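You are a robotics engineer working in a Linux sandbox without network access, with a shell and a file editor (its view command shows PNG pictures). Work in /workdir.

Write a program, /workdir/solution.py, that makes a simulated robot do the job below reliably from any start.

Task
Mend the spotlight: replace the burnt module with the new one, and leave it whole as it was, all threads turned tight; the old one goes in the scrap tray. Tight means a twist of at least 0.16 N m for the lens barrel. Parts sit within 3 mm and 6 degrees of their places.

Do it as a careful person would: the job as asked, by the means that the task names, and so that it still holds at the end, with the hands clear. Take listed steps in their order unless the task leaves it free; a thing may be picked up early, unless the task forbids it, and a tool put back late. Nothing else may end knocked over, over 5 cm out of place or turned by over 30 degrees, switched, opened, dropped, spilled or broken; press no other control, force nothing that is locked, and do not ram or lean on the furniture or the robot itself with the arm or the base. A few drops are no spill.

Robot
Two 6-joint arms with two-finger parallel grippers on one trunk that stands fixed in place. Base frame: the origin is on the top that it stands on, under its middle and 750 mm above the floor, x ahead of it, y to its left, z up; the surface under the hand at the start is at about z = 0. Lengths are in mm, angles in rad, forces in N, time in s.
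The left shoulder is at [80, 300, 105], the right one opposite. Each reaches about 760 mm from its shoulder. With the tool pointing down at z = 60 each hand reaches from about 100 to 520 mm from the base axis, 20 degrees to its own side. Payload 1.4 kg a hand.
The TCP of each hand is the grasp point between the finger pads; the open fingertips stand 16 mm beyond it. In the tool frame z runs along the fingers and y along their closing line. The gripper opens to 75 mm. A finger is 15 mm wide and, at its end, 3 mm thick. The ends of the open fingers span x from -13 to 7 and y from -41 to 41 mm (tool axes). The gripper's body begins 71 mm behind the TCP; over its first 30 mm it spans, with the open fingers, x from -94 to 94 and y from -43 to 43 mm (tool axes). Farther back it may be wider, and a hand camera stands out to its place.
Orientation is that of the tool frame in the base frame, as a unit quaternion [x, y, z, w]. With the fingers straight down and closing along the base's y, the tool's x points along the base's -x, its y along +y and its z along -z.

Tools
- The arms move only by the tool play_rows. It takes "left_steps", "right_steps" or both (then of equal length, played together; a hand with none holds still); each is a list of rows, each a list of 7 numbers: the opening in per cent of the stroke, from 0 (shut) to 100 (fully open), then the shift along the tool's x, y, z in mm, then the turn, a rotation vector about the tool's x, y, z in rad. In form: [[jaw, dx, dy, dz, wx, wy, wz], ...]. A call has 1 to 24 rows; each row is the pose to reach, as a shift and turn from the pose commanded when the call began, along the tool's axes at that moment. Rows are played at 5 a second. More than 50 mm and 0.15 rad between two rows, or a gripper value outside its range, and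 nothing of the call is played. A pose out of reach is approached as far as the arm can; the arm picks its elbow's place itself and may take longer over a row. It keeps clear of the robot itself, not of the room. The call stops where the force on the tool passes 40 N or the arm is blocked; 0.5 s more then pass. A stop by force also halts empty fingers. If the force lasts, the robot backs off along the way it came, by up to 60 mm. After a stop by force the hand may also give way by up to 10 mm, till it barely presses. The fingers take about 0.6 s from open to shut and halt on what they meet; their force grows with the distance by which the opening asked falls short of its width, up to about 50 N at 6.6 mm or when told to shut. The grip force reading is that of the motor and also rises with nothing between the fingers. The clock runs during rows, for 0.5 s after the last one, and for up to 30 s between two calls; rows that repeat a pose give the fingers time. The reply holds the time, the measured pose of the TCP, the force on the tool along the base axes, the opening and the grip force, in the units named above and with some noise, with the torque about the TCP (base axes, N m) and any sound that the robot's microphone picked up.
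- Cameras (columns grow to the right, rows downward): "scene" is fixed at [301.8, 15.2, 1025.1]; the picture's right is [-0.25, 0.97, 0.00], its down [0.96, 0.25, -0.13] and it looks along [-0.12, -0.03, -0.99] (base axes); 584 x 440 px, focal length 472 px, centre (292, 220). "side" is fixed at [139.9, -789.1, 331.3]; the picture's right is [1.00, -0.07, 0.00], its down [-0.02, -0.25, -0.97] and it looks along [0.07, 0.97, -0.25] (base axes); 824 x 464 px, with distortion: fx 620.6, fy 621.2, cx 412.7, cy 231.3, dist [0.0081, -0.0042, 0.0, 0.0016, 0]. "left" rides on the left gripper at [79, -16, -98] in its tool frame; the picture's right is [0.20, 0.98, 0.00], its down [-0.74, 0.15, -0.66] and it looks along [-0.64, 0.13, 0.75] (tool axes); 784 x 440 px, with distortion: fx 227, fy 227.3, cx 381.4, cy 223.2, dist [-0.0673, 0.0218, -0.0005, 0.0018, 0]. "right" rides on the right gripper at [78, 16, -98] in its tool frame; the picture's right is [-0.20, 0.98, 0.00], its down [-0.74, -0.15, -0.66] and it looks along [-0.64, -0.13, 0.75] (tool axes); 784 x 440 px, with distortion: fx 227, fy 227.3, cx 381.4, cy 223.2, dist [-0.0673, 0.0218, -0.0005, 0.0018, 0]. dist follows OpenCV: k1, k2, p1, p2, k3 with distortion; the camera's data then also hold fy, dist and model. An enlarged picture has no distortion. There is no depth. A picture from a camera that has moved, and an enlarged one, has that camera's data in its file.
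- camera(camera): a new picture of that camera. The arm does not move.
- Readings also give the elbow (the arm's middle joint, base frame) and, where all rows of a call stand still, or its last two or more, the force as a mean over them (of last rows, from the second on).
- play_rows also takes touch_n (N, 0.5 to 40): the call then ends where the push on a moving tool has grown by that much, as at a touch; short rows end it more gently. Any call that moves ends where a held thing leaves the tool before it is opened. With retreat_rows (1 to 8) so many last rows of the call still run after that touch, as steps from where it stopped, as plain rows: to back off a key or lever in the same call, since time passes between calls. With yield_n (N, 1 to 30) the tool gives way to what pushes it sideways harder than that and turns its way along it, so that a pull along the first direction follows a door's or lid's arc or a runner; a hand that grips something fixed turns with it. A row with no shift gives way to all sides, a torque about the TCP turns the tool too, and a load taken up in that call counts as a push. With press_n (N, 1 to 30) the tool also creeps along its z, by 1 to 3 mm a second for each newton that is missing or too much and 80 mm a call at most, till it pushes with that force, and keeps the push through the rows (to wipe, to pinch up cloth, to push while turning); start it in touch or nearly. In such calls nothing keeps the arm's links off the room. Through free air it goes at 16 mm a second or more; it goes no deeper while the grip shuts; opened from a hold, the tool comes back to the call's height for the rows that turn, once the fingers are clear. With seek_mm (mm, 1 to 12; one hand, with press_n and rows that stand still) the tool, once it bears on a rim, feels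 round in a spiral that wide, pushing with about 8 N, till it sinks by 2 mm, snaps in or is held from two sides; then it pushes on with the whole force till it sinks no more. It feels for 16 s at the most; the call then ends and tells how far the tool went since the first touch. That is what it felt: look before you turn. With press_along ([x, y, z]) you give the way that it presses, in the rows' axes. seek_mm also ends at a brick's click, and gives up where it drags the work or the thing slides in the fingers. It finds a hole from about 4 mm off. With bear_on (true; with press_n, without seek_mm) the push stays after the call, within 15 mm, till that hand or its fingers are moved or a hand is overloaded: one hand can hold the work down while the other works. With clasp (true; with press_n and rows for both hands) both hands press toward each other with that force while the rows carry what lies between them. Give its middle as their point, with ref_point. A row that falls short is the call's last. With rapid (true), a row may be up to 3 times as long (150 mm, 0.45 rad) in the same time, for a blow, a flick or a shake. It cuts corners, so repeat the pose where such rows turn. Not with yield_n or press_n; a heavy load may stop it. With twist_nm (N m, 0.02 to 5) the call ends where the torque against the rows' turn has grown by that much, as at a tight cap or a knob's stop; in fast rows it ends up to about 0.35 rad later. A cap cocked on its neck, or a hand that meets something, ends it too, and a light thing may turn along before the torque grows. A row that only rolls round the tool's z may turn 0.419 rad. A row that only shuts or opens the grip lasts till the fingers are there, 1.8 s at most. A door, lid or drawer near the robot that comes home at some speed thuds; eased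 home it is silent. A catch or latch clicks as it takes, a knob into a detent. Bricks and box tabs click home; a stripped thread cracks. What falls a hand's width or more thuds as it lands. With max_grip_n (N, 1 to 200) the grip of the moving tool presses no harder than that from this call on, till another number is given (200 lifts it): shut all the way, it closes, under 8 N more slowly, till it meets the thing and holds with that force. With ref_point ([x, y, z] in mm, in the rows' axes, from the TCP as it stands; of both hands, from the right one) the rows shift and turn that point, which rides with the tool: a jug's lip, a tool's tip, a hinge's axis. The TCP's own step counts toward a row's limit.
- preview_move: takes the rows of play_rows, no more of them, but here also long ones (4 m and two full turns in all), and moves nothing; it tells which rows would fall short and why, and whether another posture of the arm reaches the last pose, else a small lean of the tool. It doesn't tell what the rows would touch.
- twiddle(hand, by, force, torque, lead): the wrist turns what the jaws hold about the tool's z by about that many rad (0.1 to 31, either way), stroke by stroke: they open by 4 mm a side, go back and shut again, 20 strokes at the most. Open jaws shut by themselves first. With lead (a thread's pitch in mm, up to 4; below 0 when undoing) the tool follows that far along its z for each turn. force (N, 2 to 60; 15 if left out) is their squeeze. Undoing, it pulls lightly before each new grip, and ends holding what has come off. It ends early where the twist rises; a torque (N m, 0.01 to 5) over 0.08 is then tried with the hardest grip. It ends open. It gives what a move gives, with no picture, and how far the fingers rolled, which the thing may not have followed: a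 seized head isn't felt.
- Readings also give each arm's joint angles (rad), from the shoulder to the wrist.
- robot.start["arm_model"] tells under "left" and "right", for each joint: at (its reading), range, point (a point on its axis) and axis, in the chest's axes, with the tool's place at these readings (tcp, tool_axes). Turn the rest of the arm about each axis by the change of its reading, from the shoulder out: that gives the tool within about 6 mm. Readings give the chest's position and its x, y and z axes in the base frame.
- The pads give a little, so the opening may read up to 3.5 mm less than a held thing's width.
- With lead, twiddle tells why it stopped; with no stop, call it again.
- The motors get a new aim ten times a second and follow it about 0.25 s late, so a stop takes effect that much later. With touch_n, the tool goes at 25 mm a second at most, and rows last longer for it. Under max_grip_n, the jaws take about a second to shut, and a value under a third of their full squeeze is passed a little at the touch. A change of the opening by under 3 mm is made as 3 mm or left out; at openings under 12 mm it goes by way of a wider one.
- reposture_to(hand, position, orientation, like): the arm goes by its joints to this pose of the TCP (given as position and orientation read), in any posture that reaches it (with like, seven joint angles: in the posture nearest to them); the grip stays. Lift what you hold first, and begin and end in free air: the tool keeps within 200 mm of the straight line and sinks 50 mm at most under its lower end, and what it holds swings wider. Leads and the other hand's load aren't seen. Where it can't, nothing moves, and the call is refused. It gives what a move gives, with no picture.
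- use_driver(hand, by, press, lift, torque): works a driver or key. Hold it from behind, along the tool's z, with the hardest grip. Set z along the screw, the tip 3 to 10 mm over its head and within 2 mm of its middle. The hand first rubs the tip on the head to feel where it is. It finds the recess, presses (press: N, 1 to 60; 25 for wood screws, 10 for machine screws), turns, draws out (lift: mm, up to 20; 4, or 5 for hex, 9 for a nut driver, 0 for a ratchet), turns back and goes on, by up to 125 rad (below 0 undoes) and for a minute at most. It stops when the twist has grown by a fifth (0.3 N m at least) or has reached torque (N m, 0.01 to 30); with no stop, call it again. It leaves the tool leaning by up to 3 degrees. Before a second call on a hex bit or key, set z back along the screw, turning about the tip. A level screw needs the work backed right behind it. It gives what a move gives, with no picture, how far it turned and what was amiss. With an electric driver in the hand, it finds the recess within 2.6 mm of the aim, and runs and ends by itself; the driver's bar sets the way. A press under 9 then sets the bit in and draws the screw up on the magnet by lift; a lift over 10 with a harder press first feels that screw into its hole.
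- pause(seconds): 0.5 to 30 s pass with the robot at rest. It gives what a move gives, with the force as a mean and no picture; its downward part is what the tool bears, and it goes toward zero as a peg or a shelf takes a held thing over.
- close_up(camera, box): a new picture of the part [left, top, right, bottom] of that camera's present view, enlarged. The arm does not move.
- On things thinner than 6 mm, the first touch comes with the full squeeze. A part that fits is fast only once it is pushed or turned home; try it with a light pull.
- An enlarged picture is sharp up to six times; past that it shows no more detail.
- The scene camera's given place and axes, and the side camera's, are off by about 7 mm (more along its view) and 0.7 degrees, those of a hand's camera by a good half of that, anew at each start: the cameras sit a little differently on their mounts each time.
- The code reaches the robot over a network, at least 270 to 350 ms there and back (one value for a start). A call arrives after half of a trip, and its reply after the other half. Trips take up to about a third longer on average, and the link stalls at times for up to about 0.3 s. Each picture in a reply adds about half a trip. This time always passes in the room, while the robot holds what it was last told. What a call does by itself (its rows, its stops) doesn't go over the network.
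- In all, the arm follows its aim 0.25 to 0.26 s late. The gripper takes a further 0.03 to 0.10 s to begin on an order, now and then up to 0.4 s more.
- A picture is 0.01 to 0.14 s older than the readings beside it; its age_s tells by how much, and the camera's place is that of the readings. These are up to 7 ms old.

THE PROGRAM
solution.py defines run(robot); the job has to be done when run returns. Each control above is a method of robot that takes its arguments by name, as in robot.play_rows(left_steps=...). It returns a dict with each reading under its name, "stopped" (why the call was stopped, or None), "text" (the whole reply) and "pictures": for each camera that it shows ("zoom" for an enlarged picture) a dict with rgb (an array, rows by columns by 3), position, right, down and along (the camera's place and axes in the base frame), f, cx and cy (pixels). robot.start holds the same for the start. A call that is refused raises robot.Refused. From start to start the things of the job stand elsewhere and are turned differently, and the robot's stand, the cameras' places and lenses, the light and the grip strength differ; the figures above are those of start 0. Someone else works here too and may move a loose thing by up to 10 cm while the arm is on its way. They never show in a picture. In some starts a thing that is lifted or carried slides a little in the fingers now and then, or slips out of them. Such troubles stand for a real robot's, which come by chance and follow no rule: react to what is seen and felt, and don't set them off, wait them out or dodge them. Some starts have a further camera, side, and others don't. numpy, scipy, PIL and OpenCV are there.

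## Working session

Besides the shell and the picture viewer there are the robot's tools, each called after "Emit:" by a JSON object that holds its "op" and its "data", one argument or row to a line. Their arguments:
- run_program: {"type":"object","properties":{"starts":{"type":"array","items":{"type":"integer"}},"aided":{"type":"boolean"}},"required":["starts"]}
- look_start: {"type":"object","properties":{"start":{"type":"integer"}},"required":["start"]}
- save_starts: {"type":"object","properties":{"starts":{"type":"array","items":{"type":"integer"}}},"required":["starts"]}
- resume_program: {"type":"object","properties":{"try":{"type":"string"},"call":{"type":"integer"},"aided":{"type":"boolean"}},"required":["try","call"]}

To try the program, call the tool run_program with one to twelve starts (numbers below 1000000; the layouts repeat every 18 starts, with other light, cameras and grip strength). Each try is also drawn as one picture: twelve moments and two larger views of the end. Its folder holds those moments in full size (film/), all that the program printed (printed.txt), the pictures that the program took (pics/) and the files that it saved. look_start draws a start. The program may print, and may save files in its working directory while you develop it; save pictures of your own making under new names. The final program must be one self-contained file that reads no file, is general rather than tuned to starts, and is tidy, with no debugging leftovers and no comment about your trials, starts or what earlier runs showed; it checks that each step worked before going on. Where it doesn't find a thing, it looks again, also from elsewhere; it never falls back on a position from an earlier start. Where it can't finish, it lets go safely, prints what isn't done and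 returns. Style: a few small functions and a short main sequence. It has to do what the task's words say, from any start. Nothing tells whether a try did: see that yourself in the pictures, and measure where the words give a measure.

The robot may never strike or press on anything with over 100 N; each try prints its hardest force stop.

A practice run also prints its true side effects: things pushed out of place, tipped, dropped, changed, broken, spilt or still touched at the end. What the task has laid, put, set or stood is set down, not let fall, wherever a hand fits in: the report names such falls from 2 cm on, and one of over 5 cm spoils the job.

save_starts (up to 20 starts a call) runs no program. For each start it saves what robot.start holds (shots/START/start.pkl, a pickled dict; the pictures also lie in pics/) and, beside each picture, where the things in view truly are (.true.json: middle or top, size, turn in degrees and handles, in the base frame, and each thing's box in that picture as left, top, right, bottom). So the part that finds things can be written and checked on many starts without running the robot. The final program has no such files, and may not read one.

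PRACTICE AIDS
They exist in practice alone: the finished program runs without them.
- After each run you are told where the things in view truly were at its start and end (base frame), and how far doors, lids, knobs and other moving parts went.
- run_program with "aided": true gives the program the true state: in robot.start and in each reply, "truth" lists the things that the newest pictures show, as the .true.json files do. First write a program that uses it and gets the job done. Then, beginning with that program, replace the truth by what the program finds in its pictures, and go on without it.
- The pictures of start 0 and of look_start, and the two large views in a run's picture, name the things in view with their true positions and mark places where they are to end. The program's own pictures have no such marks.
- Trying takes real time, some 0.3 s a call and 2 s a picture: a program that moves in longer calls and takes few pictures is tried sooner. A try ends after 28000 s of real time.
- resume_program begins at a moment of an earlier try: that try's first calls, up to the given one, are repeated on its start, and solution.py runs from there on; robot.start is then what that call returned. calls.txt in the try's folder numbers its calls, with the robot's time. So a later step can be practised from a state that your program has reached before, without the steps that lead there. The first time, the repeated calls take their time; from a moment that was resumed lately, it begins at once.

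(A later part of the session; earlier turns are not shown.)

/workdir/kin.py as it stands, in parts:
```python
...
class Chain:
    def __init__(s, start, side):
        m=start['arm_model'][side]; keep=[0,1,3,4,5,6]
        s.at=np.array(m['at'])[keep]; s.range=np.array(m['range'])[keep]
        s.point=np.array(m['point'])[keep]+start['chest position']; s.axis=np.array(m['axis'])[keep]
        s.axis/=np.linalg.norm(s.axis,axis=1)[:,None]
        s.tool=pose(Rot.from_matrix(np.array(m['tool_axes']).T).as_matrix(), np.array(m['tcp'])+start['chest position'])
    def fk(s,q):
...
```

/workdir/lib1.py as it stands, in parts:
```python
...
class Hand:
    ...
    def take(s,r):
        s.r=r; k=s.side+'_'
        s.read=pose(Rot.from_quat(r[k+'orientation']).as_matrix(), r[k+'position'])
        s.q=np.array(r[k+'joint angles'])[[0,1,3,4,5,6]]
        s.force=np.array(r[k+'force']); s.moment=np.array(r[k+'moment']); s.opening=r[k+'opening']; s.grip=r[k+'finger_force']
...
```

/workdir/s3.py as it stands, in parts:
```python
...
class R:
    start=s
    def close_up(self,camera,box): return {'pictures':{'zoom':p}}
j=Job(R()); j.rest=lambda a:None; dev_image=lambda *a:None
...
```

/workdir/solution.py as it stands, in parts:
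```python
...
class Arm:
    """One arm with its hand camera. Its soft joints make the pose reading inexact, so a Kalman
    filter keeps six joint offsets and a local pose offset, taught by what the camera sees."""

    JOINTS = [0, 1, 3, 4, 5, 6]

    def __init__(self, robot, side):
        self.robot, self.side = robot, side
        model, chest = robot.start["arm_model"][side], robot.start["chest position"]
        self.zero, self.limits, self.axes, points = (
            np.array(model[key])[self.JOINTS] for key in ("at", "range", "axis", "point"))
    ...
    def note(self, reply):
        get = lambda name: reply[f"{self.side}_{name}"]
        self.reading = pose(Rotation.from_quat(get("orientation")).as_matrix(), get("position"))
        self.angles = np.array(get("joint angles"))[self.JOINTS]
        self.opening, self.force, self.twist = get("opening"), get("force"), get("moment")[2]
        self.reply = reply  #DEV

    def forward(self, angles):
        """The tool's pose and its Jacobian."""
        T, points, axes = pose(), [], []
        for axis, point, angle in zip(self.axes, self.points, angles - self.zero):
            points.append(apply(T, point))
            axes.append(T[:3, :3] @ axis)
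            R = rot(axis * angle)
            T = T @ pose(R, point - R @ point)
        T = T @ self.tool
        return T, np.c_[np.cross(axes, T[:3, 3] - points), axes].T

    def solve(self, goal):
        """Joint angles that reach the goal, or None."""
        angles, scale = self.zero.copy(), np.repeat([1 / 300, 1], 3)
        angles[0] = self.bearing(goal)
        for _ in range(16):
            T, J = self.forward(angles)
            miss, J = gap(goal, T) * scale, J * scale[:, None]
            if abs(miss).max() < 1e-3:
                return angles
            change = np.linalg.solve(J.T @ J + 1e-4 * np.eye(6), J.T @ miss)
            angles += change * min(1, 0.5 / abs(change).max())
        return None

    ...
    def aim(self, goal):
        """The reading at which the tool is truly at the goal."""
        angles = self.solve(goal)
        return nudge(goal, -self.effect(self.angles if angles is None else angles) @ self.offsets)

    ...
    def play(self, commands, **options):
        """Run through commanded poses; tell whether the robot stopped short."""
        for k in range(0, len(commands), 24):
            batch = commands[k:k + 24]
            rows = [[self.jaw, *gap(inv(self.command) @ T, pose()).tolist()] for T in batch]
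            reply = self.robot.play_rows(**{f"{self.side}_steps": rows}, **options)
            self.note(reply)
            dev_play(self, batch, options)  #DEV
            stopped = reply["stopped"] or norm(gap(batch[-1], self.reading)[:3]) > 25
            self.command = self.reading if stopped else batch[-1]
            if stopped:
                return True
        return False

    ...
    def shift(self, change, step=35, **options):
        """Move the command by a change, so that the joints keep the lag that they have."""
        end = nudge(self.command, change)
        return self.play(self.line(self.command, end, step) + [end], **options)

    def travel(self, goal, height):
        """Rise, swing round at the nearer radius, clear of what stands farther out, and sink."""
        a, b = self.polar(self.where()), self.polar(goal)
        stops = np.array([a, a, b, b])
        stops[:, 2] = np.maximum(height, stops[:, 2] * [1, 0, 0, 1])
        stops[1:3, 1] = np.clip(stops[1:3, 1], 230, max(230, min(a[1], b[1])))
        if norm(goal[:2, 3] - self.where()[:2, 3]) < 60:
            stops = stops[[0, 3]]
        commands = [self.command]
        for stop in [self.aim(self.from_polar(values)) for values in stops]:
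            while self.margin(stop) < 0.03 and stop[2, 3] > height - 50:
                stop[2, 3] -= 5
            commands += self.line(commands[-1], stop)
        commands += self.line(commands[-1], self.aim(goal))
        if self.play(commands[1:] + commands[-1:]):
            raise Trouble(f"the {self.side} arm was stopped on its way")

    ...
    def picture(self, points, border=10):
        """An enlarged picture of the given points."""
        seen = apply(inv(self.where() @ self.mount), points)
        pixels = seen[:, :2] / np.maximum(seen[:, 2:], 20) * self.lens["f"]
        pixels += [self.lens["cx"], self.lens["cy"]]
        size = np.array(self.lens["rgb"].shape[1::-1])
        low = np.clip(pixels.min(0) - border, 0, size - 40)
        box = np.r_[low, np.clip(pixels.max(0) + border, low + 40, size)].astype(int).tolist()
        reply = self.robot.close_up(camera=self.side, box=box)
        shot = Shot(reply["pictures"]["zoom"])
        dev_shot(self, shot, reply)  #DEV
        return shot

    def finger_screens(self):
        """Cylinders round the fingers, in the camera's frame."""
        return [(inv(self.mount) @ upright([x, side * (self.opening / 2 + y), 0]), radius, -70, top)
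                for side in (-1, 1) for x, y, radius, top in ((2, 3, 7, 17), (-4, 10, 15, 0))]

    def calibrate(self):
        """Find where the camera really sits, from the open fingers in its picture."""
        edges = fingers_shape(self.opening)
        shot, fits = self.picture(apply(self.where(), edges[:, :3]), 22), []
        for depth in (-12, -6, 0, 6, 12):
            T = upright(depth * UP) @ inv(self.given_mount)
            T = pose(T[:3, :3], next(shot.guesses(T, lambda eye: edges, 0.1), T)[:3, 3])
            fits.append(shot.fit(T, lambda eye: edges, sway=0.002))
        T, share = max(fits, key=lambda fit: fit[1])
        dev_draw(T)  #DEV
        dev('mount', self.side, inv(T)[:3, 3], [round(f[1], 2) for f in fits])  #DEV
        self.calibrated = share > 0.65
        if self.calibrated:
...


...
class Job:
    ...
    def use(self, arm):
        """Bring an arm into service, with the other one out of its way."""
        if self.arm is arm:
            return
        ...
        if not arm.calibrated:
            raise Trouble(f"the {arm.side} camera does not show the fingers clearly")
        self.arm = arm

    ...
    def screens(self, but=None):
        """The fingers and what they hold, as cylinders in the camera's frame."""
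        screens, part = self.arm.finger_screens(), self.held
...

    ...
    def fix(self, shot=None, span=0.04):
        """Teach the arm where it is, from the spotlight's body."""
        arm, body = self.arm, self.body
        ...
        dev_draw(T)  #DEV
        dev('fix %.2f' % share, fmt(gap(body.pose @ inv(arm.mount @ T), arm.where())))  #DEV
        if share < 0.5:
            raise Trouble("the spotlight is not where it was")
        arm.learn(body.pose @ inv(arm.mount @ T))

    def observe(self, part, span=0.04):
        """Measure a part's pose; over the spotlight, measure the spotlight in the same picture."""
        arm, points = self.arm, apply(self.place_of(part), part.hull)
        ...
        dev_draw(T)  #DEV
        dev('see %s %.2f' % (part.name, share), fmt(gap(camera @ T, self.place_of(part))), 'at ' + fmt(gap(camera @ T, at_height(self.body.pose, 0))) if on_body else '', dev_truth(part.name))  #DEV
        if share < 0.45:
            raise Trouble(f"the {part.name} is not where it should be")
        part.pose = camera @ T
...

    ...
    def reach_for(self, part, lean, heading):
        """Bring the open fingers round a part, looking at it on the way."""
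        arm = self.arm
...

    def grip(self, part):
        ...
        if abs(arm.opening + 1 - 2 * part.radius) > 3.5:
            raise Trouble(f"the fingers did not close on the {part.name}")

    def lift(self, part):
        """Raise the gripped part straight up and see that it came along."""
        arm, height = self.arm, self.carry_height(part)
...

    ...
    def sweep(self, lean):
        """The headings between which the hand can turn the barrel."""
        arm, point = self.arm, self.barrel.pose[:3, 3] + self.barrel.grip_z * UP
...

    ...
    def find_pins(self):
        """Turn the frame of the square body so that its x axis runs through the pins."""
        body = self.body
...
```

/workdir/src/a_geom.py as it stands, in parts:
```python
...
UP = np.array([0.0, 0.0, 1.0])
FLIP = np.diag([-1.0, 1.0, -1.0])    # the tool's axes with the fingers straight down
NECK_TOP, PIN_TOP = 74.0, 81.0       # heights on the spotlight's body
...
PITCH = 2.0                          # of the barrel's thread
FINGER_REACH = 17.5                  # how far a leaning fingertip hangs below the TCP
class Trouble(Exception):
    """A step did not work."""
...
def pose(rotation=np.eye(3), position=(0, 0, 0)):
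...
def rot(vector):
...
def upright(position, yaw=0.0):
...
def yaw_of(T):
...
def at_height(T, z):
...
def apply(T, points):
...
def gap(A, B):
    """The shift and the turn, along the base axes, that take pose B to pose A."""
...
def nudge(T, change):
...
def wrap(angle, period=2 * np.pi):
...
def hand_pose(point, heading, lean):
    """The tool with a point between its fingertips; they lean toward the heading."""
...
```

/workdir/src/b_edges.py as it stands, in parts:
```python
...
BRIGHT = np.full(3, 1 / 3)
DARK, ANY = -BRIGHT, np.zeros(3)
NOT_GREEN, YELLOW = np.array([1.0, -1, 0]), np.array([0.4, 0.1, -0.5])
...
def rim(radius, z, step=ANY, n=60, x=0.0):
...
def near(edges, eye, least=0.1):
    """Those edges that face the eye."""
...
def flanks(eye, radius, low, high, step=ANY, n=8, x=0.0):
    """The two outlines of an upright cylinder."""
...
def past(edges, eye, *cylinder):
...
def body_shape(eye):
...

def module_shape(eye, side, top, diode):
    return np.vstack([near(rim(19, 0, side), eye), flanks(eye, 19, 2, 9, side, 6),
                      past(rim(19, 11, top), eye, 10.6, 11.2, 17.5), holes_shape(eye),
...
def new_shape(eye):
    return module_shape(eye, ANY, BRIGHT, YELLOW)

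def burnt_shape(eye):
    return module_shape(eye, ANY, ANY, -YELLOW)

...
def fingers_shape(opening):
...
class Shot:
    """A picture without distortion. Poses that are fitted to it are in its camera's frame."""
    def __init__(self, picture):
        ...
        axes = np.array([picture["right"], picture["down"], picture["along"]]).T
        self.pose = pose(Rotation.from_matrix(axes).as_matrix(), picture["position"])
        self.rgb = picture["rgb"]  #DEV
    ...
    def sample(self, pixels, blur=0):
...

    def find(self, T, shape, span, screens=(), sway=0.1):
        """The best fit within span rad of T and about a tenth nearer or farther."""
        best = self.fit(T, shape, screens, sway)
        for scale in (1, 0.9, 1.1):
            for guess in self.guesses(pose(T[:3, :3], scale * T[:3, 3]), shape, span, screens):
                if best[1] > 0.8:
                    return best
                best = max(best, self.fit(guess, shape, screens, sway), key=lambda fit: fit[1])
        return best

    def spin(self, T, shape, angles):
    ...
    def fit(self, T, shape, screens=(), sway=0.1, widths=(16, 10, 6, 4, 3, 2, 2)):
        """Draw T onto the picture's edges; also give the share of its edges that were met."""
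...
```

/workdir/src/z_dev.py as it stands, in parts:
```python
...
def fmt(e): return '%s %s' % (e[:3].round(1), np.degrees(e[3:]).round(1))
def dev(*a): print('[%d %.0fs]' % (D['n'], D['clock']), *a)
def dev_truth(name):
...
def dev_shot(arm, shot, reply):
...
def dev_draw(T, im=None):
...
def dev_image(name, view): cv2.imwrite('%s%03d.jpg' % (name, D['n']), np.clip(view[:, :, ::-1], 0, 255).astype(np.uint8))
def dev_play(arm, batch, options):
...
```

View /workdir/v/a.png

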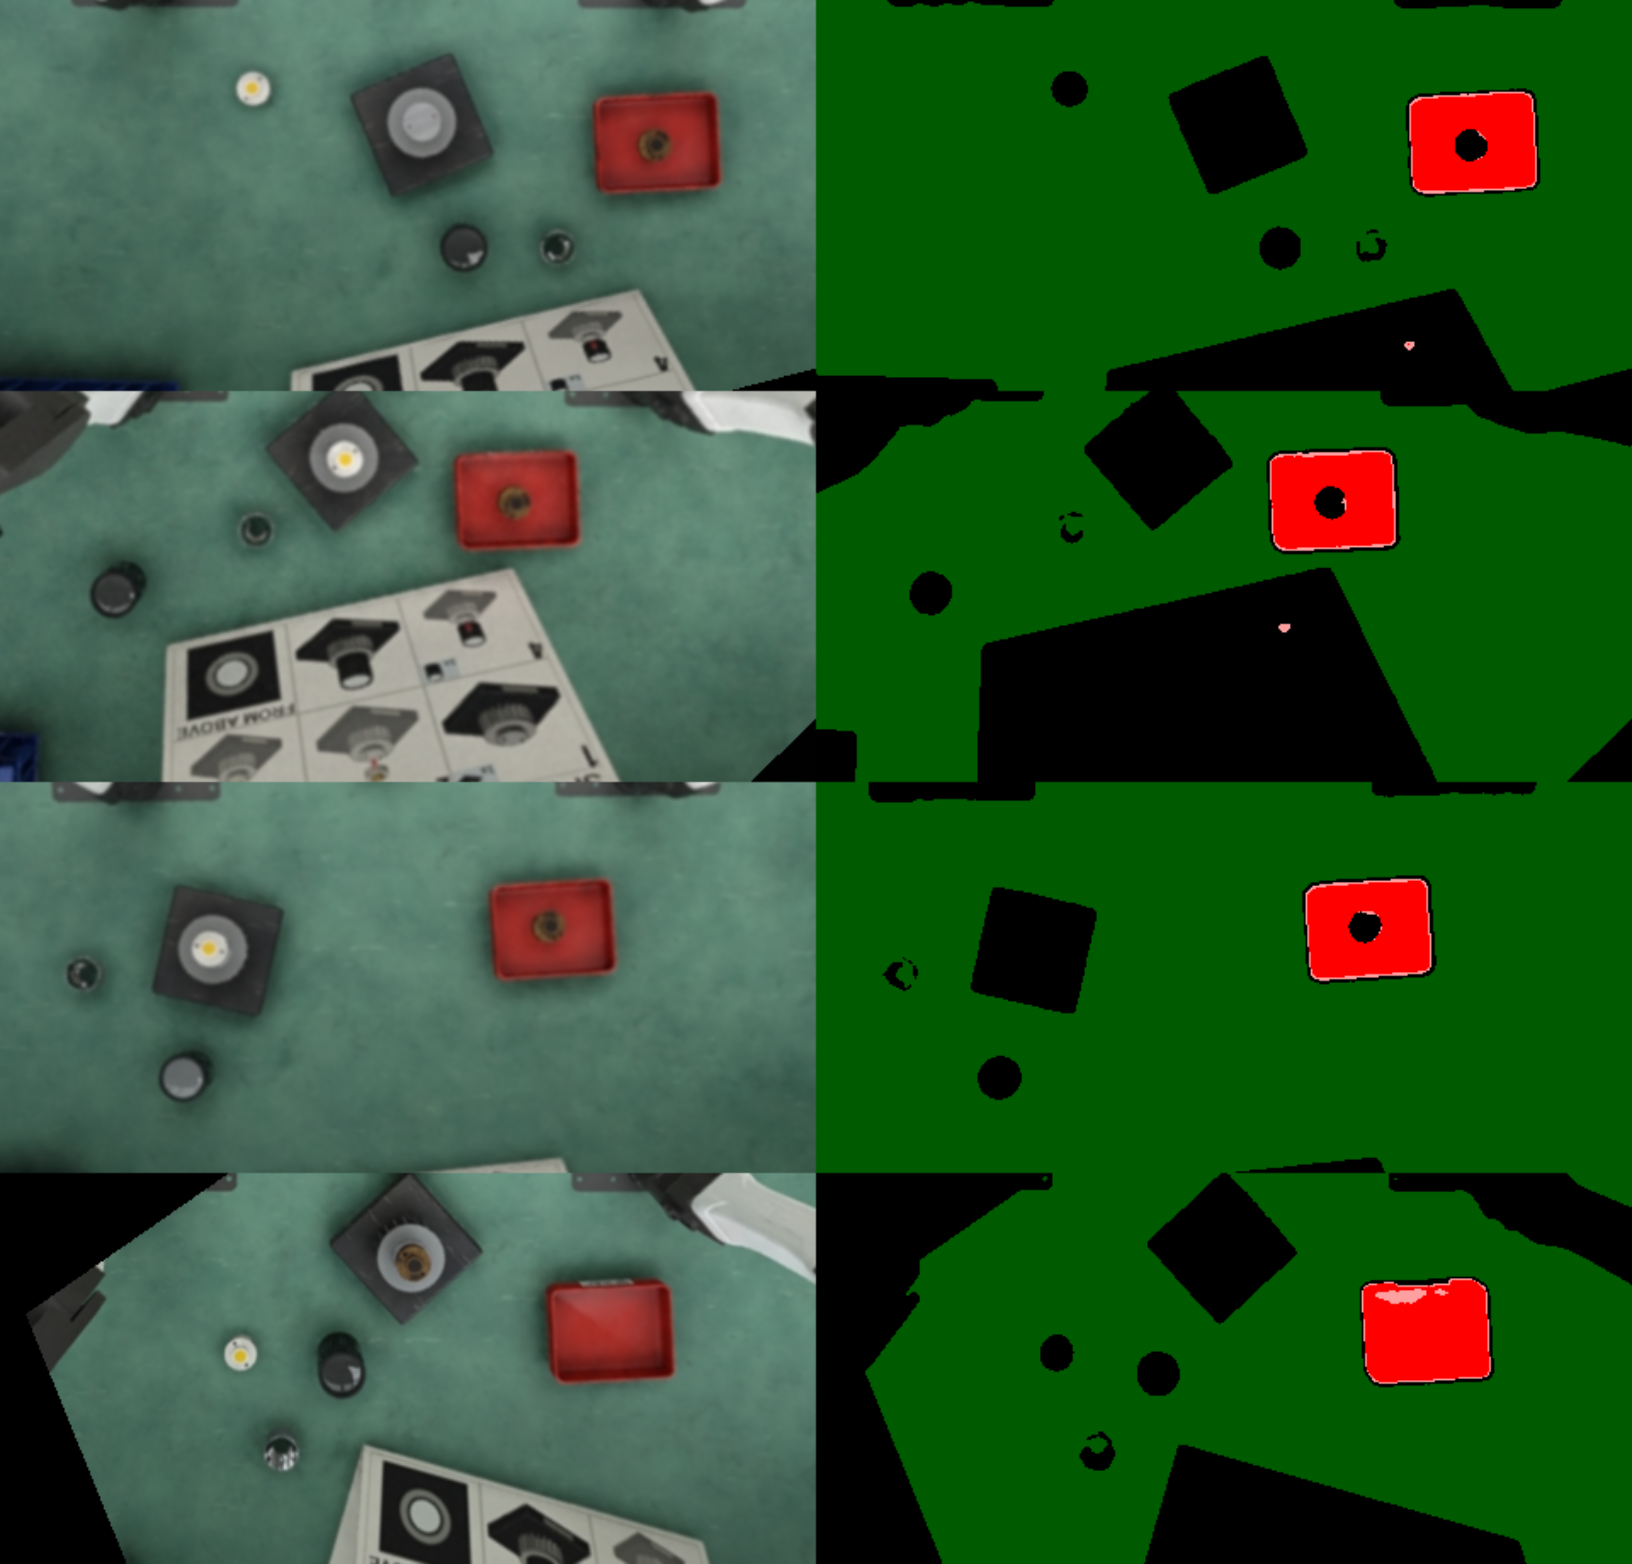

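```bash
cd /workdir && mkdir -p old/v1 && cp src/*.py old/v1/ && python3 - <<'E'
import re
def sub(path, a, b):
    s=open(path).read(); assert s.count(a)==1,(path,a,s.count(a)); open(path,'w').write(s.replace(a,b))
p='src/b_edges.py'
sub(p,"return module_shape(eye, ANY, BRIGHT, YELLOW)","return module_shape(eye, BRIGHT, YELLOW)")
sub(p,"return module_shape(eye, ANY, ANY, -YELLOW)","return module_shape(eye, ANY, ANY)")
sub(p,"def module_shape(eye, side, top, diode):","def module_shape(eye, top, diode):")
sub(p,"near(rim(19, 0, side), eye), flanks(eye, 19, 2, 9, side, 6)","near(rim(19, 0), eye), flanks(eye, 19, 2, 9, ANY, 6)")
sub(p,'''    def find(self, T, shape, span, screens=(), sway=0.1):
        """The best fit within span rad of T and about a tenth nearer or farther."""
        best = self.fit(T, shape, screens, sway)
        for scale in (1, 0.9, 1.1):
            for guess in self.guesses(pose(T[:3, :3], scale * T[:3, 3]), shape, span, screens):
                if best[1] > 0.8:
                    return best
                best = max(best, self.fit(guess, shape, screens, sway), key=lambda fit: fit[1])
        return best
''','''    def find(self, T, shape, span, screens):
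        """The best fit within span rad of T, or somewhat nearer or farther."""
        best = self.fit(T, shape, screens)
        for scale in (1, 0.95, 1.05, 0.89, 1.12, 1):
            if best[1] > 0.82:
                break
            start = best[0] if best[1] > 0.4 else T
            guesses = self.guesses(pose(start[:3, :3], scale * start[:3, 3]), shape, span, screens)
            best = max([best] + [self.fit(guess, shape, screens) for guess in guesses],
                       key=lambda fit: fit[1])
        return best
''')
E
cat > src/c_arm.py <<'E'
# ---------------------------------------------------------------- the arms

class Arm:
    """One arm with its hand camera. Its soft joints make the pose reading inexact, so a Kalman
    filter keeps six joint offsets and a local pose offset, taught by what the camera sees."""

    JOINTS = [0, 1, 3, 4, 5, 6]

    def __init__(self, robot, side):
        self.robot, self.side = robot, side
        model, chest = robot.start["arm_model"][side], robot.start["chest position"]
        self.zero, self.limits, self.axes, points = (
            np.array(model[key])[self.JOINTS] for key in ("at", "range", "axis", "point"))
        self.points = points + chest
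        self.tool = pose(Rotation.from_matrix(np.array(model["tool_axes"]).T).as_matrix(),
                         np.add(model["tcp"], chest))
        upper, fore = np.diff(self.points[1:4], axis=0)
        straight = self.zero[2] - np.arccos(upper @ fore / norm(upper) / norm(fore))
        self.limits[2, 0] = straight + 0.35
        self.note(robot.start)
        self.command, self.jaw, self.calibrated = self.reading, 100.0, False
        self.lens = robot.start["pictures"][side]
        self.mount = inv(self.reading) @ Shot(self.lens).pose
        self.forget()

    def note(self, reply):
        get = lambda name: reply[f"{self.side}_{name}"]
        self.reading = pose(Rotation.from_quat(get("orientation")).as_matrix(), get("position"))
        self.angles = np.array(get("joint angles"))[self.JOINTS]
        self.opening, self.twist = get("opening"), get("moment")[2]
        self.reply, self.force = reply, get("force")  #DEV

    def forward(self, angles):
        """The tool's pose and its Jacobian."""
        T, points, axes = pose(), [], []
        for axis, point, R in zip(self.axes, self.points, rot(self.axes * (angles - self.zero)[:, None])):
            points.append(apply(T, point))
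            axes.append(T[:3, :3] @ axis)
            T = T @ pose(R, point - R @ point)
        T = T @ self.tool
        return T, np.c_[np.cross(axes, T[:3, 3] - points), axes].T

    def solve(self, goal):
        """Joint angles that reach the goal, or None."""
        angles, scale = self.zero.copy(), np.repeat([1 / 300, 1], 3)
        angles[0] = self.bearing(goal)
        for _ in range(16):
            T, J = self.forward(angles)
            miss, J = gap(goal, T) * scale, J * scale[:, None]
            if abs(miss).max() < 1e-3:
                return angles
            change = np.linalg.solve(J.T @ J + 1e-4 * np.eye(6), J.T @ miss)
            angles += change * min(1, 0.5 / abs(change).max())
        return None

    def margin(self, goal):
        """How far the joints stay from their limits, and the camera from the shoulder."""
        angles = self.solve(goal)
        if angles is None:
            return -1.0
        room = (norm(apply(goal, self.mount[:3, 3]) - self.points[1]) - 85) / 100
        return min(room, *(angles - self.limits[:, 0]), *(self.limits[:, 1] - angles))

    def bearing(self, T):
        return np.arctan2(T[1, 3] - self.points[0, 1], T[0, 3] - self.points[0, 0])

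    def polar(self, T):
        """Bearing, radius and height from the arm's foot; heading from the bearing, dip, roll."""
        bearing = self.bearing(T)
        angles = Rotation.from_matrix(rot(-bearing * UP) @ T[:3, :3] @ FLIP).as_euler("ZYX")
        return np.r_[bearing, norm(T[:2, 3] - self.points[0, :2]), T[2, 3], angles]

    def from_polar(self, values):
        bearing, radius, z, *angles = values
        return (upright(self.points[0] * [1, 1, 0], bearing)
                @ pose(Rotation.from_euler("ZYX", angles).as_matrix() @ FLIP, [radius, 0, z]))

    def forget(self):
        self.offsets, self.taught_at = np.zeros(12), self.angles
        self.doubt = np.diag(np.r_[np.full(6, 0.02), 15, 15, 3, 0.01, 0.01, 0.03] ** 2)

    def effect(self, angles):
        return np.c_[self.forward(angles)[1], np.eye(6)]

    def where(self):
        return nudge(self.reading, self.effect(self.angles) @ self.offsets)

    def aim(self, goal):
        """The reading at which the tool is truly at the goal."""
        angles = self.solve(goal)
        return nudge(goal, -self.effect(self.angles if angles is None else angles) @ self.offsets)

    def learn(self, true_pose):
        moved = min(1, 2 * norm(self.angles - self.taught_at)) + 0.05
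        self.doubt[6:, 6:] += np.diag(np.repeat([2, 0.006], 3) ** 2) * moved
        H, noise = self.effect(self.angles), np.diag(np.repeat([0.1, 0.003], 3) ** 2)
        gain = self.doubt @ H.T @ inv(H @ self.doubt @ H.T + noise)
        self.offsets = self.offsets + gain @ gap(true_pose, self.where())
        self.doubt, self.taught_at = self.doubt - gain @ H @ self.doubt, self.angles

    def play(self, commands, **options):
        """Run through commanded poses; tell whether a touch or a twist ended the move."""
        for k in range(0, len(commands), 24):
            batch = commands[k:k + 24]
            rows = [[self.jaw, *gap(inv(self.command) @ T, pose()).tolist()] for T in batch]
            reply = self.robot.play_rows(**{f"{self.side}_steps": rows}, **options)
            self.note(reply)
            dev_play(self, batch, options)  #DEV
            self.command = self.reading
            if reply["stopped"] and options:
                return True
            if reply["stopped"] or "out of reach" in reply["text"]:
                raise Trouble(f"the {self.side} arm did not get where it was sent")
            self.command = batch[-1]
        return False

    def line(self, start, end, step=35):
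        a, b = self.polar(start), self.polar(end)
        way, spin = norm((b - a)[:3] * [max(a[1], b[1]), 1, 1]), abs(b - a)[[0, 3, 4, 5]].sum()
        count = int(max(way / step, spin / 0.12)) + 1
        return [self.from_polar(values) for values in np.linspace(a, b, count + 1)[1:]]

    def shift(self, change, step=15, **options):
        """Move the command by a change, so that the joints keep the lag that they have."""
        end = nudge(self.command, np.pad(change, (0, 6 - len(change))))
        return self.play(self.line(self.command, end, step) + [end], **options)

    def settle(self, change):
        """Shift from above, with each joint coming from its usual side: then its lag repeats."""
        end, J = nudge(self.command, change), self.forward(self.angles)[1]
        rising = np.linalg.solve(J, np.r_[UP, 0, 0, 0])
        above = nudge(end, J @ (8 * rising + np.where(rising > -1e-4, 0.02, -0.02)))
        self.play(self.line(self.command, above) + [above] + self.line(above, end, 4) + [end])

    def travel(self, goal, height):
        """Rise, swing round at the nearer radius, clear of what stands farther out, and sink."""
        a, b = self.polar(self.where()), self.polar(goal)
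        stops = np.array([a, a, b, b])
        stops[:, 2] = np.maximum(height, stops[:, 2] * [1, 0, 0, 1])
        stops[1:3, 1] = np.clip(stops[1:3, 1], 230, max(230, min(a[1], b[1])))
        if norm(goal[:2, 3] - self.where()[:2, 3]) < 60:
            stops = stops[[0, 3]]
        commands = [self.command]
        for stop in [self.aim(self.from_polar(values)) for values in stops]:
            while self.margin(stop) < 0.03 and stop[2, 3] > height - 50:
                stop[2, 3] -= 5
            commands += self.line(commands[-1], stop)
        commands += self.line(commands[-1], self.aim(goal))
        self.play(commands[1:] + commands[-1:])

    def open(self, width=75):
        self.jaw = min(100.0, width / 0.75)
        self.play([self.command] * 2)

    def shut(self, force):
        self.jaw = 0.0
        self.play([self.command] * 2, max_grip_n=force)

    def holds(self, part):
        return abs(self.opening + 1 - 2 * part.radius) < 3.5

    def picture(self, points, border=10):
        """An enlarged picture of the given points."""
        camera = self.where() @ self.mount
        seen = apply(inv(camera), points)
        pixels = seen[:, :2] / np.maximum(seen[:, 2:], 20) * self.lens["f"]
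        pixels += [self.lens["cx"], self.lens["cy"]]
        size = np.array(self.lens["rgb"].shape[1::-1])
        low = np.clip(pixels.min(0) - border, 0, size - 40)
        box = np.r_[low, np.clip(pixels.max(0) + border, low + 40, size)].astype(int).tolist()
        reply = self.robot.close_up(camera=self.side, box=box)
        shot = Shot(reply["pictures"]["zoom"])
        shot.pose = camera
        dev_shot(self, shot, reply)  #DEV
        return shot

    def finger_screens(self):
        """Cylinders round the fingers, in the camera's frame."""
        return [(inv(self.mount) @ upright([x, side * (self.opening / 2 + y), 0]), radius, -70, top)
                for side in (-1, 1) for x, y, radius, top in ((2, 3, 7, 17), (-4, 10, 15, 0))]

    def calibrate(self):
        """Find where the camera really sits, from the open fingers in its picture."""
        edges = fingers_shape(self.opening)
        shot, fits = self.picture(apply(self.where(), edges[:, :3]), 22), []
        for depth in (-12, -6, 0, 6, 12):
            T = upright(depth * UP) @ inv(self.mount)
            T = pose(T[:3, :3], next(shot.guesses(T, lambda eye: edges, 0.1), T)[:3, 3])
            fits.append(shot.fit(T, lambda eye: edges, sway=0.002))
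        T, share = max(fits, key=lambda fit: fit[1])
        dev_draw(T)  #DEV
        dev('mount', self.side, inv(T)[:3, 3], [round(f[1], 2) for f in fits])  #DEV
        self.calibrated = share > 0.65
        if self.calibrated:
            self.mount = inv(T)


E
cat > src/d_bench.py <<'E'
# ---------------------------------------------------------------- the table from above

CELL = 2.0
GRID = np.mgrid[0:640:CELL, -480:480:CELL, 0:1].reshape(3, 320, 480).transpose(1, 2, 0)
TABLE = np.array([78.0, 113.0, 98.0])


def top_view(shot, z):
    """The picture laid onto a level grid, with its colours matched to the table's."""
    points = apply(inv(shot.pose), GRID + z * UP)
    pixels = shot.pixels(points)
    view = shot.sample(pixels) + 1
    view[(points[..., 2] < 20) | ((pixels < 0) | (pixels > shot.size)).any(-1)] = 0
    green = (view[..., 1] > 1.15 * view[..., 0]) & (view[..., 1] > view[..., 2])
    return view * TABLE / np.median(view[green], axis=0) if green.any() else view


def is_green(view):
    return (view[..., 1] > 1.22 * view[..., 0]) & (view[..., 1] > view[..., 2])


def is_table(view):
    """Green, and about as bright as the table round it: the shiny cup mirrors the colour."""
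    level = np.where(is_green(view), view[..., 1], TABLE[1]).clip(1, 255).astype(np.uint8)
    return is_green(view) & (abs(np.log(level / cv2.medianBlur(level, 41))) < 0.3)


def is_tray(view):
    return (view[..., 0] > 1.45 * view[..., 1]) & (view[..., 2] > 0.75 * view[..., 1])


def distance_to(T):
    return norm(GRID[..., :2] - T[:2, 3], axis=-1)


def square_reach(points, T):
    """How far points lie from the middle of a square at pose T, measured along its sides."""
    return abs(apply(inv(T), points)[..., :2]).max(-1)


def cell_of(T):
    return tuple(np.clip((T[:2, 3] - GRID[0, 0, :2]) // CELL, 0, [319, 479]).astype(int))


def best_place(score):
    return GRID[np.unravel_index(score.argmax(), score.shape)]


def room_in(mask):
    return CELL * cv2.distanceTransform(np.pad(mask, 1).astype(np.uint8), cv2.DIST_L2, 5)[1:-1, 1:-1]


def filled(mask, cells):
    return cv2.morphologyEx(mask.astype(np.uint8), cv2.MORPH_CLOSE, np.ones((cells, cells))) > 0


def mean_over(image, mask):
    return cv2.filter2D(image.astype(np.float32), -1, (mask / mask.sum()).astype(np.float32))


def find_body(shot):
    """The spotlight's foot: a dark square with bare table all round."""
    view, patch, found = top_view(shot, 15), GRID[:111, :111] - GRID[55, 55], []
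    bare = is_green(view)
    dark = ~bare & ~is_tray(view) & (view.max(-1) < 110) & (view[..., 2] < 1.5 * view[..., 0])
    for yaw in np.radians(np.arange(0, 90, 3)):
        reach = square_reach(patch, upright(0 * UP, yaw))
        score = (mean_over(dark, (reach > 48) & (reach < 66))
                 * mean_over(bare, (reach > 66) & (reach < 78)))
        found.append((score.max(), upright(best_place(score), yaw)))
    score, T = max(found, key=lambda item: item[0])
    dev('find body', score, T[:2, 3])  #DEV
    return T if score > 0.5 else None


def find_tray(shot):
    """The middle of the red tray's floor, whatever lies in it."""
    room = room_in(filled(is_tray(top_view(shot, 24)), 25))
    dev('find tray', room.max(), GRID[room > room.max() - 5].mean(0))  #DEV
    return upright(GRID[room > room.max() - 5].mean(0) + 4 * UP) if room.max() > 40 else None


def find_part(shot, part, taken):
    """A free-standing round patch of the part's size and colour, outside of what is taken."""
    view = top_view(shot, part.height / 2)
    loose = filled(~is_table(view) & ~is_tray(view), 3) & ~taken
    reach = norm(GRID[:61, :61] - GRID[30, 30], axis=-1) - part.radius
    score = mean_over(loose, reach < 0) - 2 * mean_over(loose, (reach > 10) & (reach < 20))
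    score -= norm(np.log((mean_over(view, reach < -3) + 10) / np.add(part.colour, 10)), axis=-1) / 3
    dev('find', part.name, score.max(), best_place(score), mean_over(view, reach < -3)[np.unravel_index(score.argmax(), score.shape)], 'next', score[distance_to(upright(best_place(score))) > 40].max())  #DEV
    return upright(best_place(score)) if score.max() > 0.35 else None


# ---------------------------------------------------------------- the things, and ways to get at them

HEADINGS = np.radians(np.arange(-90, 91, 15))
LEANS = np.radians([20, 30, 10])
HAND_BALLS = np.array([[0, -38, 6, 10], [0, 38, 6, 10], [0, -45, -40, 15], [0, 45, -40, 15],
                       [0, -40, -90, 30], [0, 40, -90, 30], [45, 0, -95, 25], [80, 0, -95, 28]])


class Thing:
    """Its pose is that of the middle of its foot; its seat is that height on the spotlight."""

    def __init__(self, name, shape, radius, height, seat=0.0, grip_z=0.0, grip_n=0, colour=None):
        self.name, self.shape, self.radius, self.height = name, shape, radius, height
        self.seat, self.grip_z, self.grip_n, self.colour = seat, grip_z, grip_n, colour
        self.hull = np.vstack([rim(radius, z, n=16)[:, :3] for z in (0, height)])
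        self.pose = None


class Bench:
    """A part is in the stack on the spotlight, lies loose, or is held by the arm in use."""

    def __init__(self, robot):
        self.robot, self.arms = robot, [Arm(robot, "right"), Arm(robot, "left")]
        self.body = Thing("spotlight", body_shape, 38, 62)
        self.tray = Thing("scrap tray", None, 80, 24)
        self.barrel = Thing("lens barrel", barrel_shape, 27, 58.1, 62, 46, 25, (52, 55, 54))
        self.cup = Thing("reflector cup", cup_shape, 20, 22.2, 85, 22, 8, (60, 68, 64))
        self.burnt = Thing("burnt module", burnt_shape, 19, 17, 74, 19.5, 20, (85, 55, 37))
        self.new = Thing("new module", new_shape, 19, 17, 74, 19.5, 20, (200, 190, 160))
        self.stack, self.loose = [self.burnt, self.cup, self.barrel], [self.new]
        self.arm = self.held = self.grasp = self.lost = None
        self.bare = self.in_tray = self.clutter = None
        self.setbacks, self.chance = 0, np.random.default_rng(0)

    def top(self):
        """The height of the spotlight as it stands now."""
        return max([PIN_TOP] + [part.seat + part.height for part in self.stack])

    def clear_height(self, part=None):
        """At this height the hand passes over the spotlight, with the part that it may hold."""
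        others = [other.seat + other.height for other in self.stack if other is not part]
        below = part.grip_z if part else 0
        return max(max([PIN_TOP] + others) + below, self.top() + FINGER_REACH) + 15

    def rest(self, arm, swing=0.7):
        """Take an arm out to its side, where it hides nothing."""
        goal = arm.from_polar([swing * np.sign(arm.points[0, 1]), 260, 170, 0, -0.1, 0])
        if norm(goal[:3, 3] - arm.where()[:3, 3]) > 40:
            arm.travel(goal, self.clear_height(self.held))

    def locate(self, finder, scene, *arguments):
        """Look for a thing in the scene camera's picture, then through each empty hand's camera."""
        found = finder(scene, *arguments)
        for arm in self.arms:
            if found is None and not (self.held and arm is self.arm):
                inward = -np.sign(arm.points[0, 1])
                arm.travel(arm.from_polar([0.3 * inward, 240, 180, 0.4 * inward, -0.2, 0]), 180)
                found = finder(arm.picture(GRID[::40, ::40].reshape(-1, 3)), *arguments)
                self.rest(arm)
        return found

    def survey(self):
        """Find all the things anew, and map where the table is free."""
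        for arm in self.arms:
            self.rest(arm)
        box = [0, 0, *self.robot.start["pictures"]["scene"]["rgb"].shape[1::-1]]
        scene = Shot(self.robot.close_up(camera="scene", box=box)["pictures"]["zoom"])
        body, self.tray.pose = self.locate(find_body, scene), self.locate(find_tray, scene)
        if body is None or self.tray.pose is None:
            raise Trouble("the spotlight or the tray is not in sight")
        old = self.body.pose
        if old is None or norm(body[:2, 3] - old[:2, 3]) > 6 or abs(wrap(yaw_of(body) - yaw_of(old), np.pi / 2)) > 0.1:
            self.body.pose = body
        view, taken = top_view(scene, 15), square_reach(GRID, body) < 74
        dev_image('survey', view)  #DEV
        for part in sorted(self.loose, key=lambda part: -part.radius):
            part.pose = self.locate(find_part, scene, part, taken)
            if part.pose is not None:
                taken |= distance_to(part.pose) < part.radius + 0.3 * part.height + 4
            elif part is self.lost:
                self.loose.remove(part)
                self.stack.append(part)
            else:
                raise Trouble(f"the {part.name} is not in sight")
        for part in self.stack:
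            part.pose = at_height(self.body.pose, part.seat)
        self.bare, self.in_tray = is_table(view), filled(is_tray(view), 25) & (distance_to(self.tray.pose) < 110)
        self.tray.hull = GRID[::4, ::4][self.in_tray[::4, ::4]] + 28 * UP - self.tray.pose[:3, 3]
        for arm in self.arms:
            taken |= distance_to(upright(arm.points[0])) < 110
        other = ~is_green(view) & ~taken & (room_in(~self.in_tray) > 8)
        self.clutter = GRID[::4, ::4][(room_in(other) > 4)[::4, ::4]] + 300 * UP

    def obstacles(self, place):
        """The upper outlines of all that stands on the table, but for what is at the place."""
        plate = GRID[:66:5, :66:5].reshape(-1, 3) - GRID[0, 0] + [-65, -65, 26]
        others = [thing for thing in [self.body, self.tray] + self.stack + self.loose
                  if norm(thing.pose[:2, 3] - place[:2]) > 30]
        return np.vstack([self.clutter, apply(self.body.pose, plate)]
                         + [apply(thing.pose, thing.hull) for thing in others])

    def ease(self, arm, point, heading, lean, height):
        """From 1 down to -1: how well the hand can be at the point, and come there from a height."""
        goal, tops = hand_pose(point, heading, lean), self.obstacles(point)
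        away = apply(goal, HAND_BALLS[:, :3])[:, None] - tops
        room = (np.maximum(norm(away[..., :2], axis=-1), away[..., 2]) - HAND_BALLS[:, 3:]).min()
        swing = abs(wrap(heading - arm.bearing(goal)))
        if room < 0 or swing > 1.65:
            return -1.0
        reach = min(arm.margin(goal) / 0.3, arm.margin(at_height(goal, height)) / 0.15)
        return max(-1, min(1, room / 15, reach) * (1 - 0.1 * swing))

    def best_heading(self, arm, point, lean, height, headings=None):
        if headings is None:
            headings = arm.bearing(upright(point)) + HEADINGS
        return max((self.ease(arm, point, heading, lean, height), heading) for heading in headings)

    def plan(self, part, target=None, keyed=False):
        """The arm, heading and lean that suit both taking the part and putting it at the target.
        After a setback chance has a say, so that the same way is not tried over and over."""
        height, source, plans = self.clear_height(part), part.pose[:3, 3] + part.grip_z * UP, []
        for arm in self.arms:
            for cost, lean in zip((0, 0.2, 0.25), LEANS):
                cost += 0.1 * (arm is not self.arm) + norm(source - arm.points[0]) / 1000
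                put = 1.0
                if target is not None:
                    point = target[:3, 3] + part.grip_z * UP
                    put = self.best_heading(arm, point, lean, height)[0]
                for heading in arm.bearing(part.pose) + HEADINGS:
                    take = self.ease(arm, source, heading, lean, height)
                    if take <= 0:
                        continue
                    if keyed:
                        turned = heading + yaw_of(target) - yaw_of(part.pose)
                        put = self.best_heading(arm, point, lean, height, (turned, turned + np.pi))[0]
                    luck = 0.1 * self.setbacks * self.chance.random()
                    plans.append((min(take, put if put > 0 else -1) - cost + luck, arm, heading, lean))
        if not plans:
            raise Trouble(f"no hand can get at the {part.name}")
        dev('plan', part.name, [(round(p[0], 2), p[1].side, round(np.degrees(p[2])), round(np.degrees(p[3]))) for p in sorted(plans, key=lambda p: -p[0])[:3]])  #DEV
        return max(plans, key=lambda plan: plan[0])[1:]

    def free_spot(self, arms):
        """A place on the bare table, well clear of everything and easy for the arms."""
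        free = self.bare.copy()
        for part in self.loose:
            free &= distance_to(part.pose) > part.radius + 10
        stretch = np.max([abs(distance_to(upright(arm.points[0])) - 320) for arm in arms], axis=0)
        score = np.minimum(room_in(free), 85) - 0.5 * np.maximum(stretch - 70, 0)
        score -= 0.08 * distance_to(self.body.pose) + 100 * (GRID[..., 0] < 170)
        return upright(best_place(score))


E
cat > src/e_job.py <<'E'
# ---------------------------------------------------------------- the work

class Job(Bench):
    def use(self, arm):
        """Bring an arm into service, with the other one out of its way."""
        if self.arm not in (None, arm):
            self.rest(self.arm)
        self.arm = arm
        for swing in (0.7, 0.3, 1.1, 0.0):
            if not arm.calibrated:
                self.rest(arm, swing)
                arm.open()
                arm.calibrate()
        if not arm.calibrated:
            raise Trouble(f"the {arm.side} camera does not show the fingers clearly")

    def place_of(self, part):
        return self.arm.where() @ self.grasp if part is self.held else part.pose

    def screens(self, but=None):
        """The fingers and what they hold, as cylinders in the camera's frame."""
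        screens, part = self.arm.finger_screens(), self.held
        if part and part is not but:
            screens.append((inv(self.arm.mount) @ self.grasp, part.radius + 1.5, -1, part.height))
        return screens

    def spotlight_shape(self, eye):
        edges = body_shape(eye)
        for part in self.stack:
            edges = past(edges, eye, part.radius + 1.5, part.seat + 0.5, part.seat + part.height + 4)
        return edges

    def fix(self, shot=None, span=0.25):
        """Teach the arm where it is, from the spotlight's body."""
        arm, body = self.arm, self.body
        if shot is None:
            shot = arm.picture(apply(body.pose, np.vstack([body.hull, rim(85, 25)[:, :3]])), 38)
        T, share = shot.find(inv(shot.pose) @ body.pose, self.spotlight_shape, span, self.screens())
        true_pose = body.pose @ inv(arm.mount @ T)
        surprise = gap(true_pose, arm.where())
        dev_draw(T)  #DEV
        dev('fix %.2f' % share, fmt(surprise))  #DEV
        if share < 0.55 or norm(surprise[:3]) > 45 or norm(surprise[3:]) > 0.2:
            raise Trouble("the spotlight is not where it was")
        arm.learn(true_pose)

    def observe(self, part, spans=(0.04, 0.2)):
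        """Measure a part's pose; over the spotlight, measure the spotlight in the same picture."""
        arm, points = self.arm, apply(self.place_of(part), part.hull)
        on_body = norm(self.place_of(part)[:2, 3] - self.body.pose[:2, 3]) < 30
        if on_body:
            points = np.vstack([points, apply(self.body.pose, rim(39, 59)[:, :3])])
        for span in spans:
            shot = arm.picture(points, 200 * span)
            if on_body:
                self.fix(shot, span)
            camera, screens = arm.where() @ arm.mount, self.screens(but=part)
            T, share = shot.find(inv(camera) @ self.place_of(part), part.shape, span, screens)
            if part in (self.burnt, self.new):
                T = shot.spin(T, holes_shape, np.radians(np.arange(-90, 90, 4)))
                T, share = shot.fit(T, part.shape, screens, widths=(8, 5, 3, 2, 2))
            dev_draw(T)  #DEV
            dev('see %s %.2f' % (part.name, share), fmt(gap(camera @ T, self.place_of(part))), 'at ' + fmt(gap(camera @ T, at_height(self.body.pose, 0))) if on_body else '', dev_truth(part.name))  #DEV
            if share > 0.58 and norm(gap(camera @ T, self.place_of(part))[:3]) < 40:
                part.pose = camera @ T
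                if part is self.held:
                    self.grasp = arm.mount @ T
                return
        raise Trouble(f"the {part.name} is not where it should be")

    def hover(self, part, arm, heading, lean):
        """Bring the open hand over a part, above all loose things, and look at it."""
        self.use(arm)
        arm.open(2 * part.radius + 22)
        z = max(part.pose[2, 3] + part.height, self.barrel.height - 6) + FINGER_REACH + 18
        arm.travel(hand_pose(at_height(part.pose, z)[:3, 3], heading, lean), self.clear_height())
        if part in self.stack:
            self.fix()
        self.observe(part, (0.2,))

    def reach_for(self, part, arm, heading, lean):
        """Bring the open fingers round a part, looking at it on the way."""
        self.hover(part, arm, heading, lean)
        goal = lambda z: hand_pose(part.pose[:3, 3] + z * UP, heading, lean)
        for z in (part.height + FINGER_REACH + 4, part.grip_z + 2):
            arm.shift(gap(goal(z), arm.where()))
            self.observe(part)
        arm.shift(gap(goal(part.grip_z), arm.where()))

    def grip(self, part):
        self.arm.shut(part.grip_n)
        if not self.arm.holds(part):
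            raise Trouble(f"the fingers did not close on the {part.name}")
        
    def lift(self, part):
        """Raise the gripped part straight up and see that it came along."""
        arm = self.arm
        z = self.clear_height(part) if part in self.stack else part.grip_z + 25
        (self.stack if part in self.stack else self.loose).remove(part)
        self.held, self.grasp = part, inv(arm.where()) @ part.pose
        arm.play(arm.line(arm.command, arm.aim(at_height(arm.where(), z)), 8))
        self.observe(part)

    def take(self, part, target=None, keyed=False):
        """Pick a part up, in a way that suits putting it at the target."""
        if keyed:
            self.hover(part, *self.plan(part, target))
        self.reach_for(part, *self.plan(part, target, keyed))
        self.grip(part)
        self.observe(part)
        self.lift(part)

    def carry(self, place, z, keyed=False):
        """Carry the held part upright to a height over a place; give the pose that it is to have."""
        arm, part, hand = self.arm, self.held, inv(self.grasp)
        height, turned = self.clear_height(part), yaw_of(place) + yaw_of(hand)
        ease, heading = self.best_heading(arm, place[:3, 3] + part.grip_z * UP, np.arccos(-hand[2, 2]),
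                                          height, (turned, turned + np.pi) if keyed else None)
        if ease <= 0:
            raise Trouble(f"the {arm.side} hand cannot bring the {part.name} to its place")
        goal = upright(place[:3, 3], heading - yaw_of(hand))
        arm.travel(at_height(goal, z) @ hand, height)
        return goal

    def steer(self, goal, tolerance):
        """Bring the held part to a pose in free air."""
        arm, part = self.arm, self.held
        for _ in range(6):
            self.observe(part)
            miss = gap(goal, part.pose)
            dev('   miss', fmt(miss))  #DEV
            if norm(miss[:2]) < tolerance and abs(miss[2]) < 2 + tolerance and norm(miss[3:]) < 0.05 * tolerance:
                return
            arm.settle(gap(goal @ inv(self.grasp), arm.where()))

    def lower(self, goal, above, tolerance):
        """Lower the held part from a height until it rests at the goal, and let go of it there."""
        arm, part = self.arm, self.held
        for _ in range(5):
            self.steer(at_height(goal, above), tolerance)
            touched = arm.shift((goal[2, 3] - part.pose[2, 3] - 10 - tolerance) * UP, 3, touch_n=5)
            self.observe(part)
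            if touched and part.pose[2, 3] < goal[2, 3] + 1 + tolerance:
                break
        else:
            raise Trouble(f"the {part.name} does not come to rest at its place")
        self.held = None
        (self.stack if goal[2, 3] > 50 else self.loose).append(part)
        arm.open(2 * part.radius + 16)
        arm.shift((part.height - part.grip_z + FINGER_REACH + 12) * UP)
        self.observe(part)

    def set_down(self, place):
        self.lower(self.carry(place, 45), 45, 7)

    def sweep(self, lean):
        """The headings between which the hand can turn the barrel."""
        arm, point = self.arm, self.barrel.pose[:3, 3] + self.barrel.grip_z * UP
        middle, ends = self.best_heading(arm, point, lean, point[2] + 50)[1], []
        for side in (-1, 1):
            end = middle
            while abs(end - middle) < 0.9 and self.ease(arm, point, end + 0.16 * side, lean, point[2] + 45) > 0.3:
                end += 0.16 * side
            ends.append(end)
        return ends

    def stroke(self, start, end, lean, rise, turn=0.12, **options):
        """Turn the hand about the spotlight's axis, at the height of the barrel's grip."""
        arm, barrel = self.arm, self.barrel
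        point = self.body.pose[:3, 3] + (barrel.pose[2, 3] + barrel.grip_z) * UP
        commands = [arm.aim(hand_pose(point + rise * t * UP, start + (end - start) * t, lean))
                    for t in np.linspace(0, 1, int(abs(end - start) / turn) + 2)[1:]]
        return arm.play(commands + commands[-1:], **options)

    def strokes(self, way):
        """Undo (1) or do up (-1) the barrel. After each stroke, tell whether it ran up tight."""
        barrel = self.barrel
        arm, _, lean = self.plan(barrel)
        self.use(arm)
        start, end = self.sweep(lean)[::way]
        dev('sweep', np.degrees([start, end]))  #DEV
        for heading in ((start + end) / 2, end):
            arm.travel(hand_pose(self.body.pose[:3, 3] + 155 * UP, heading, lean), 155)
            self.fix()
        self.reach_for(barrel, arm, start, lean)
        rise = PITCH * (end - start) / (2 * np.pi)
        for _ in range(int(5 * PITCH / max(abs(rise), 0.1))):
            self.grip(barrel)
            if way > 0:
                stopped = self.stroke(start, end, lean, rise)
            else:
                turn = 0.12 if barrel.pose[2, 3] > barrel.seat + 1.5 else 0.04
                stopped = self.stroke(start, end, lean, rise - 2, turn, twist_nm=TIGHT - 0.05)
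            self.observe(barrel)
            yield stopped
            arm.open()
            self.stroke(yaw_of(arm.where()), start, lean, 0)
        raise Trouble("the lens barrel's thread does not come to its end")

    def unscrew(self):
        """Undo the barrel until it follows a light pull, and lift it off."""
        barrel = self.barrel
        for _ in self.strokes(1):
            before = barrel.pose[2, 3]
            if before > THREAD_TOP - 1:
                self.arm.shift(7 * UP)
                self.observe(barrel)
                if barrel.pose[2, 3] > before + 2.5:
                    return self.lift(barrel)
                self.arm.shift(-7 * UP)

    def resists(self):
        """Twist the gripped barrel on in small steps: does it stand the twist that counts as tight?"""
        for _ in range(12):
            self.arm.shift(np.r_[0, 0, 0, -0.02 * UP])
            if self.arm.twist > TIGHT:
                return True
        return False

    def find_pins(self):
        """Turn the frame of the square body so that its x axis runs through the pins."""
        body = self.body
        self.burnt.pose, kept = at_height(body.pose, NECK_TOP), self.burnt.pose
        arm, heading, lean = self.plan(self.burnt)
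        self.burnt.pose = kept
        self.use(arm)
        arm.travel(hand_pose(body.pose[:3, 3] + 115 * UP, heading, lean), self.clear_height())
        self.fix()
        shot = arm.picture(apply(body.pose, rim(24, 77)[:, :3]))
        body.pose = shot.pose @ shot.spin(inv(shot.pose) @ body.pose, pins_shape, (0, np.pi / 2))

    # The steps. Each may be begun again from whatever state a setback has left.

    def take_off(self, part):
        if part in self.stack:
            self.unscrew() if part is self.barrel else self.take(part)
            self.set_down(self.free_spot([self.arm]))

    def scrap(self, part):
        if part in self.stack or not self.in_tray[cell_of(part.pose)]:
            self.take(part, self.tray.pose)
            self.carry(self.tray.pose, 95)
            floor = find_tray(self.arm.picture(apply(self.tray.pose, rim(140, 20)[:, :3])))
            if floor is None:
                raise Trouble("the scrap tray is not where it was")
            self.set_down(floor)

    def put_on(self, part):
        self.take_off(part)
        keyed, rest_z = part is self.new, THREAD_TOP if part is self.barrel else part.seat
        if keyed:
            self.find_pins()
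        seat = at_height(self.body.pose, rest_z)
        self.take(part, seat, keyed)
        goal = self.carry(seat, self.top() + 12, keyed)
        self.fix()
        self.lower(goal, self.top() + 6, 0.6)
        if norm(gap(part.pose, goal)[:3]) > 2.5:
            raise Trouble(f"the {part.name} does not sit right")

    def tighten(self, barrel):
        for stopped in self.strokes(-1):
            if stopped and barrel.pose[2, 3] < barrel.seat + 1 and self.resists():
                return self.arm.open()

    def recover(self):
        """After a setback: free the fingers, and trust nothing that was learnt from the scene."""
        self.setbacks += 1
        arm, part = self.arm, self.held
        if arm:
            arm.note(self.robot.pause(seconds=1))
            if part and not arm.holds(part):
                self.held, self.lost = None, part
                self.loose.append(part)
            if not self.held:
                arm.open(arm.opening + 16)
            self.rest(arm)
            arm.forget()

    def attempt(self, step, part):
        """Do a step, beginning with a fresh look and an empty hand; tell whether it worked."""
        self.setbacks = 0
        while self.setbacks < 6:
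            try:
                if self.setbacks:
                    self.recover()
                self.setbacks += 1
                self.survey()
                if self.held:
                    self.set_down(self.free_spot(self.arms))
                    self.survey()
                step(part)
                return True
            except (Trouble, self.robot.Refused) as trouble:
                print(f"Setback: {trouble}.")
        return False


def run(robot):
    job = Job(robot)
    steps = [(job.take_off, job.barrel), (job.take_off, job.cup), (job.scrap, job.burnt),
             (job.put_on, job.new), (job.put_on, job.cup), (job.put_on, job.barrel),
             (job.tighten, job.barrel), (job.scrap, job.burnt)]
    while steps and job.attempt(*steps[0]):
        steps.pop(0)
E
```

```text
(no output)
```

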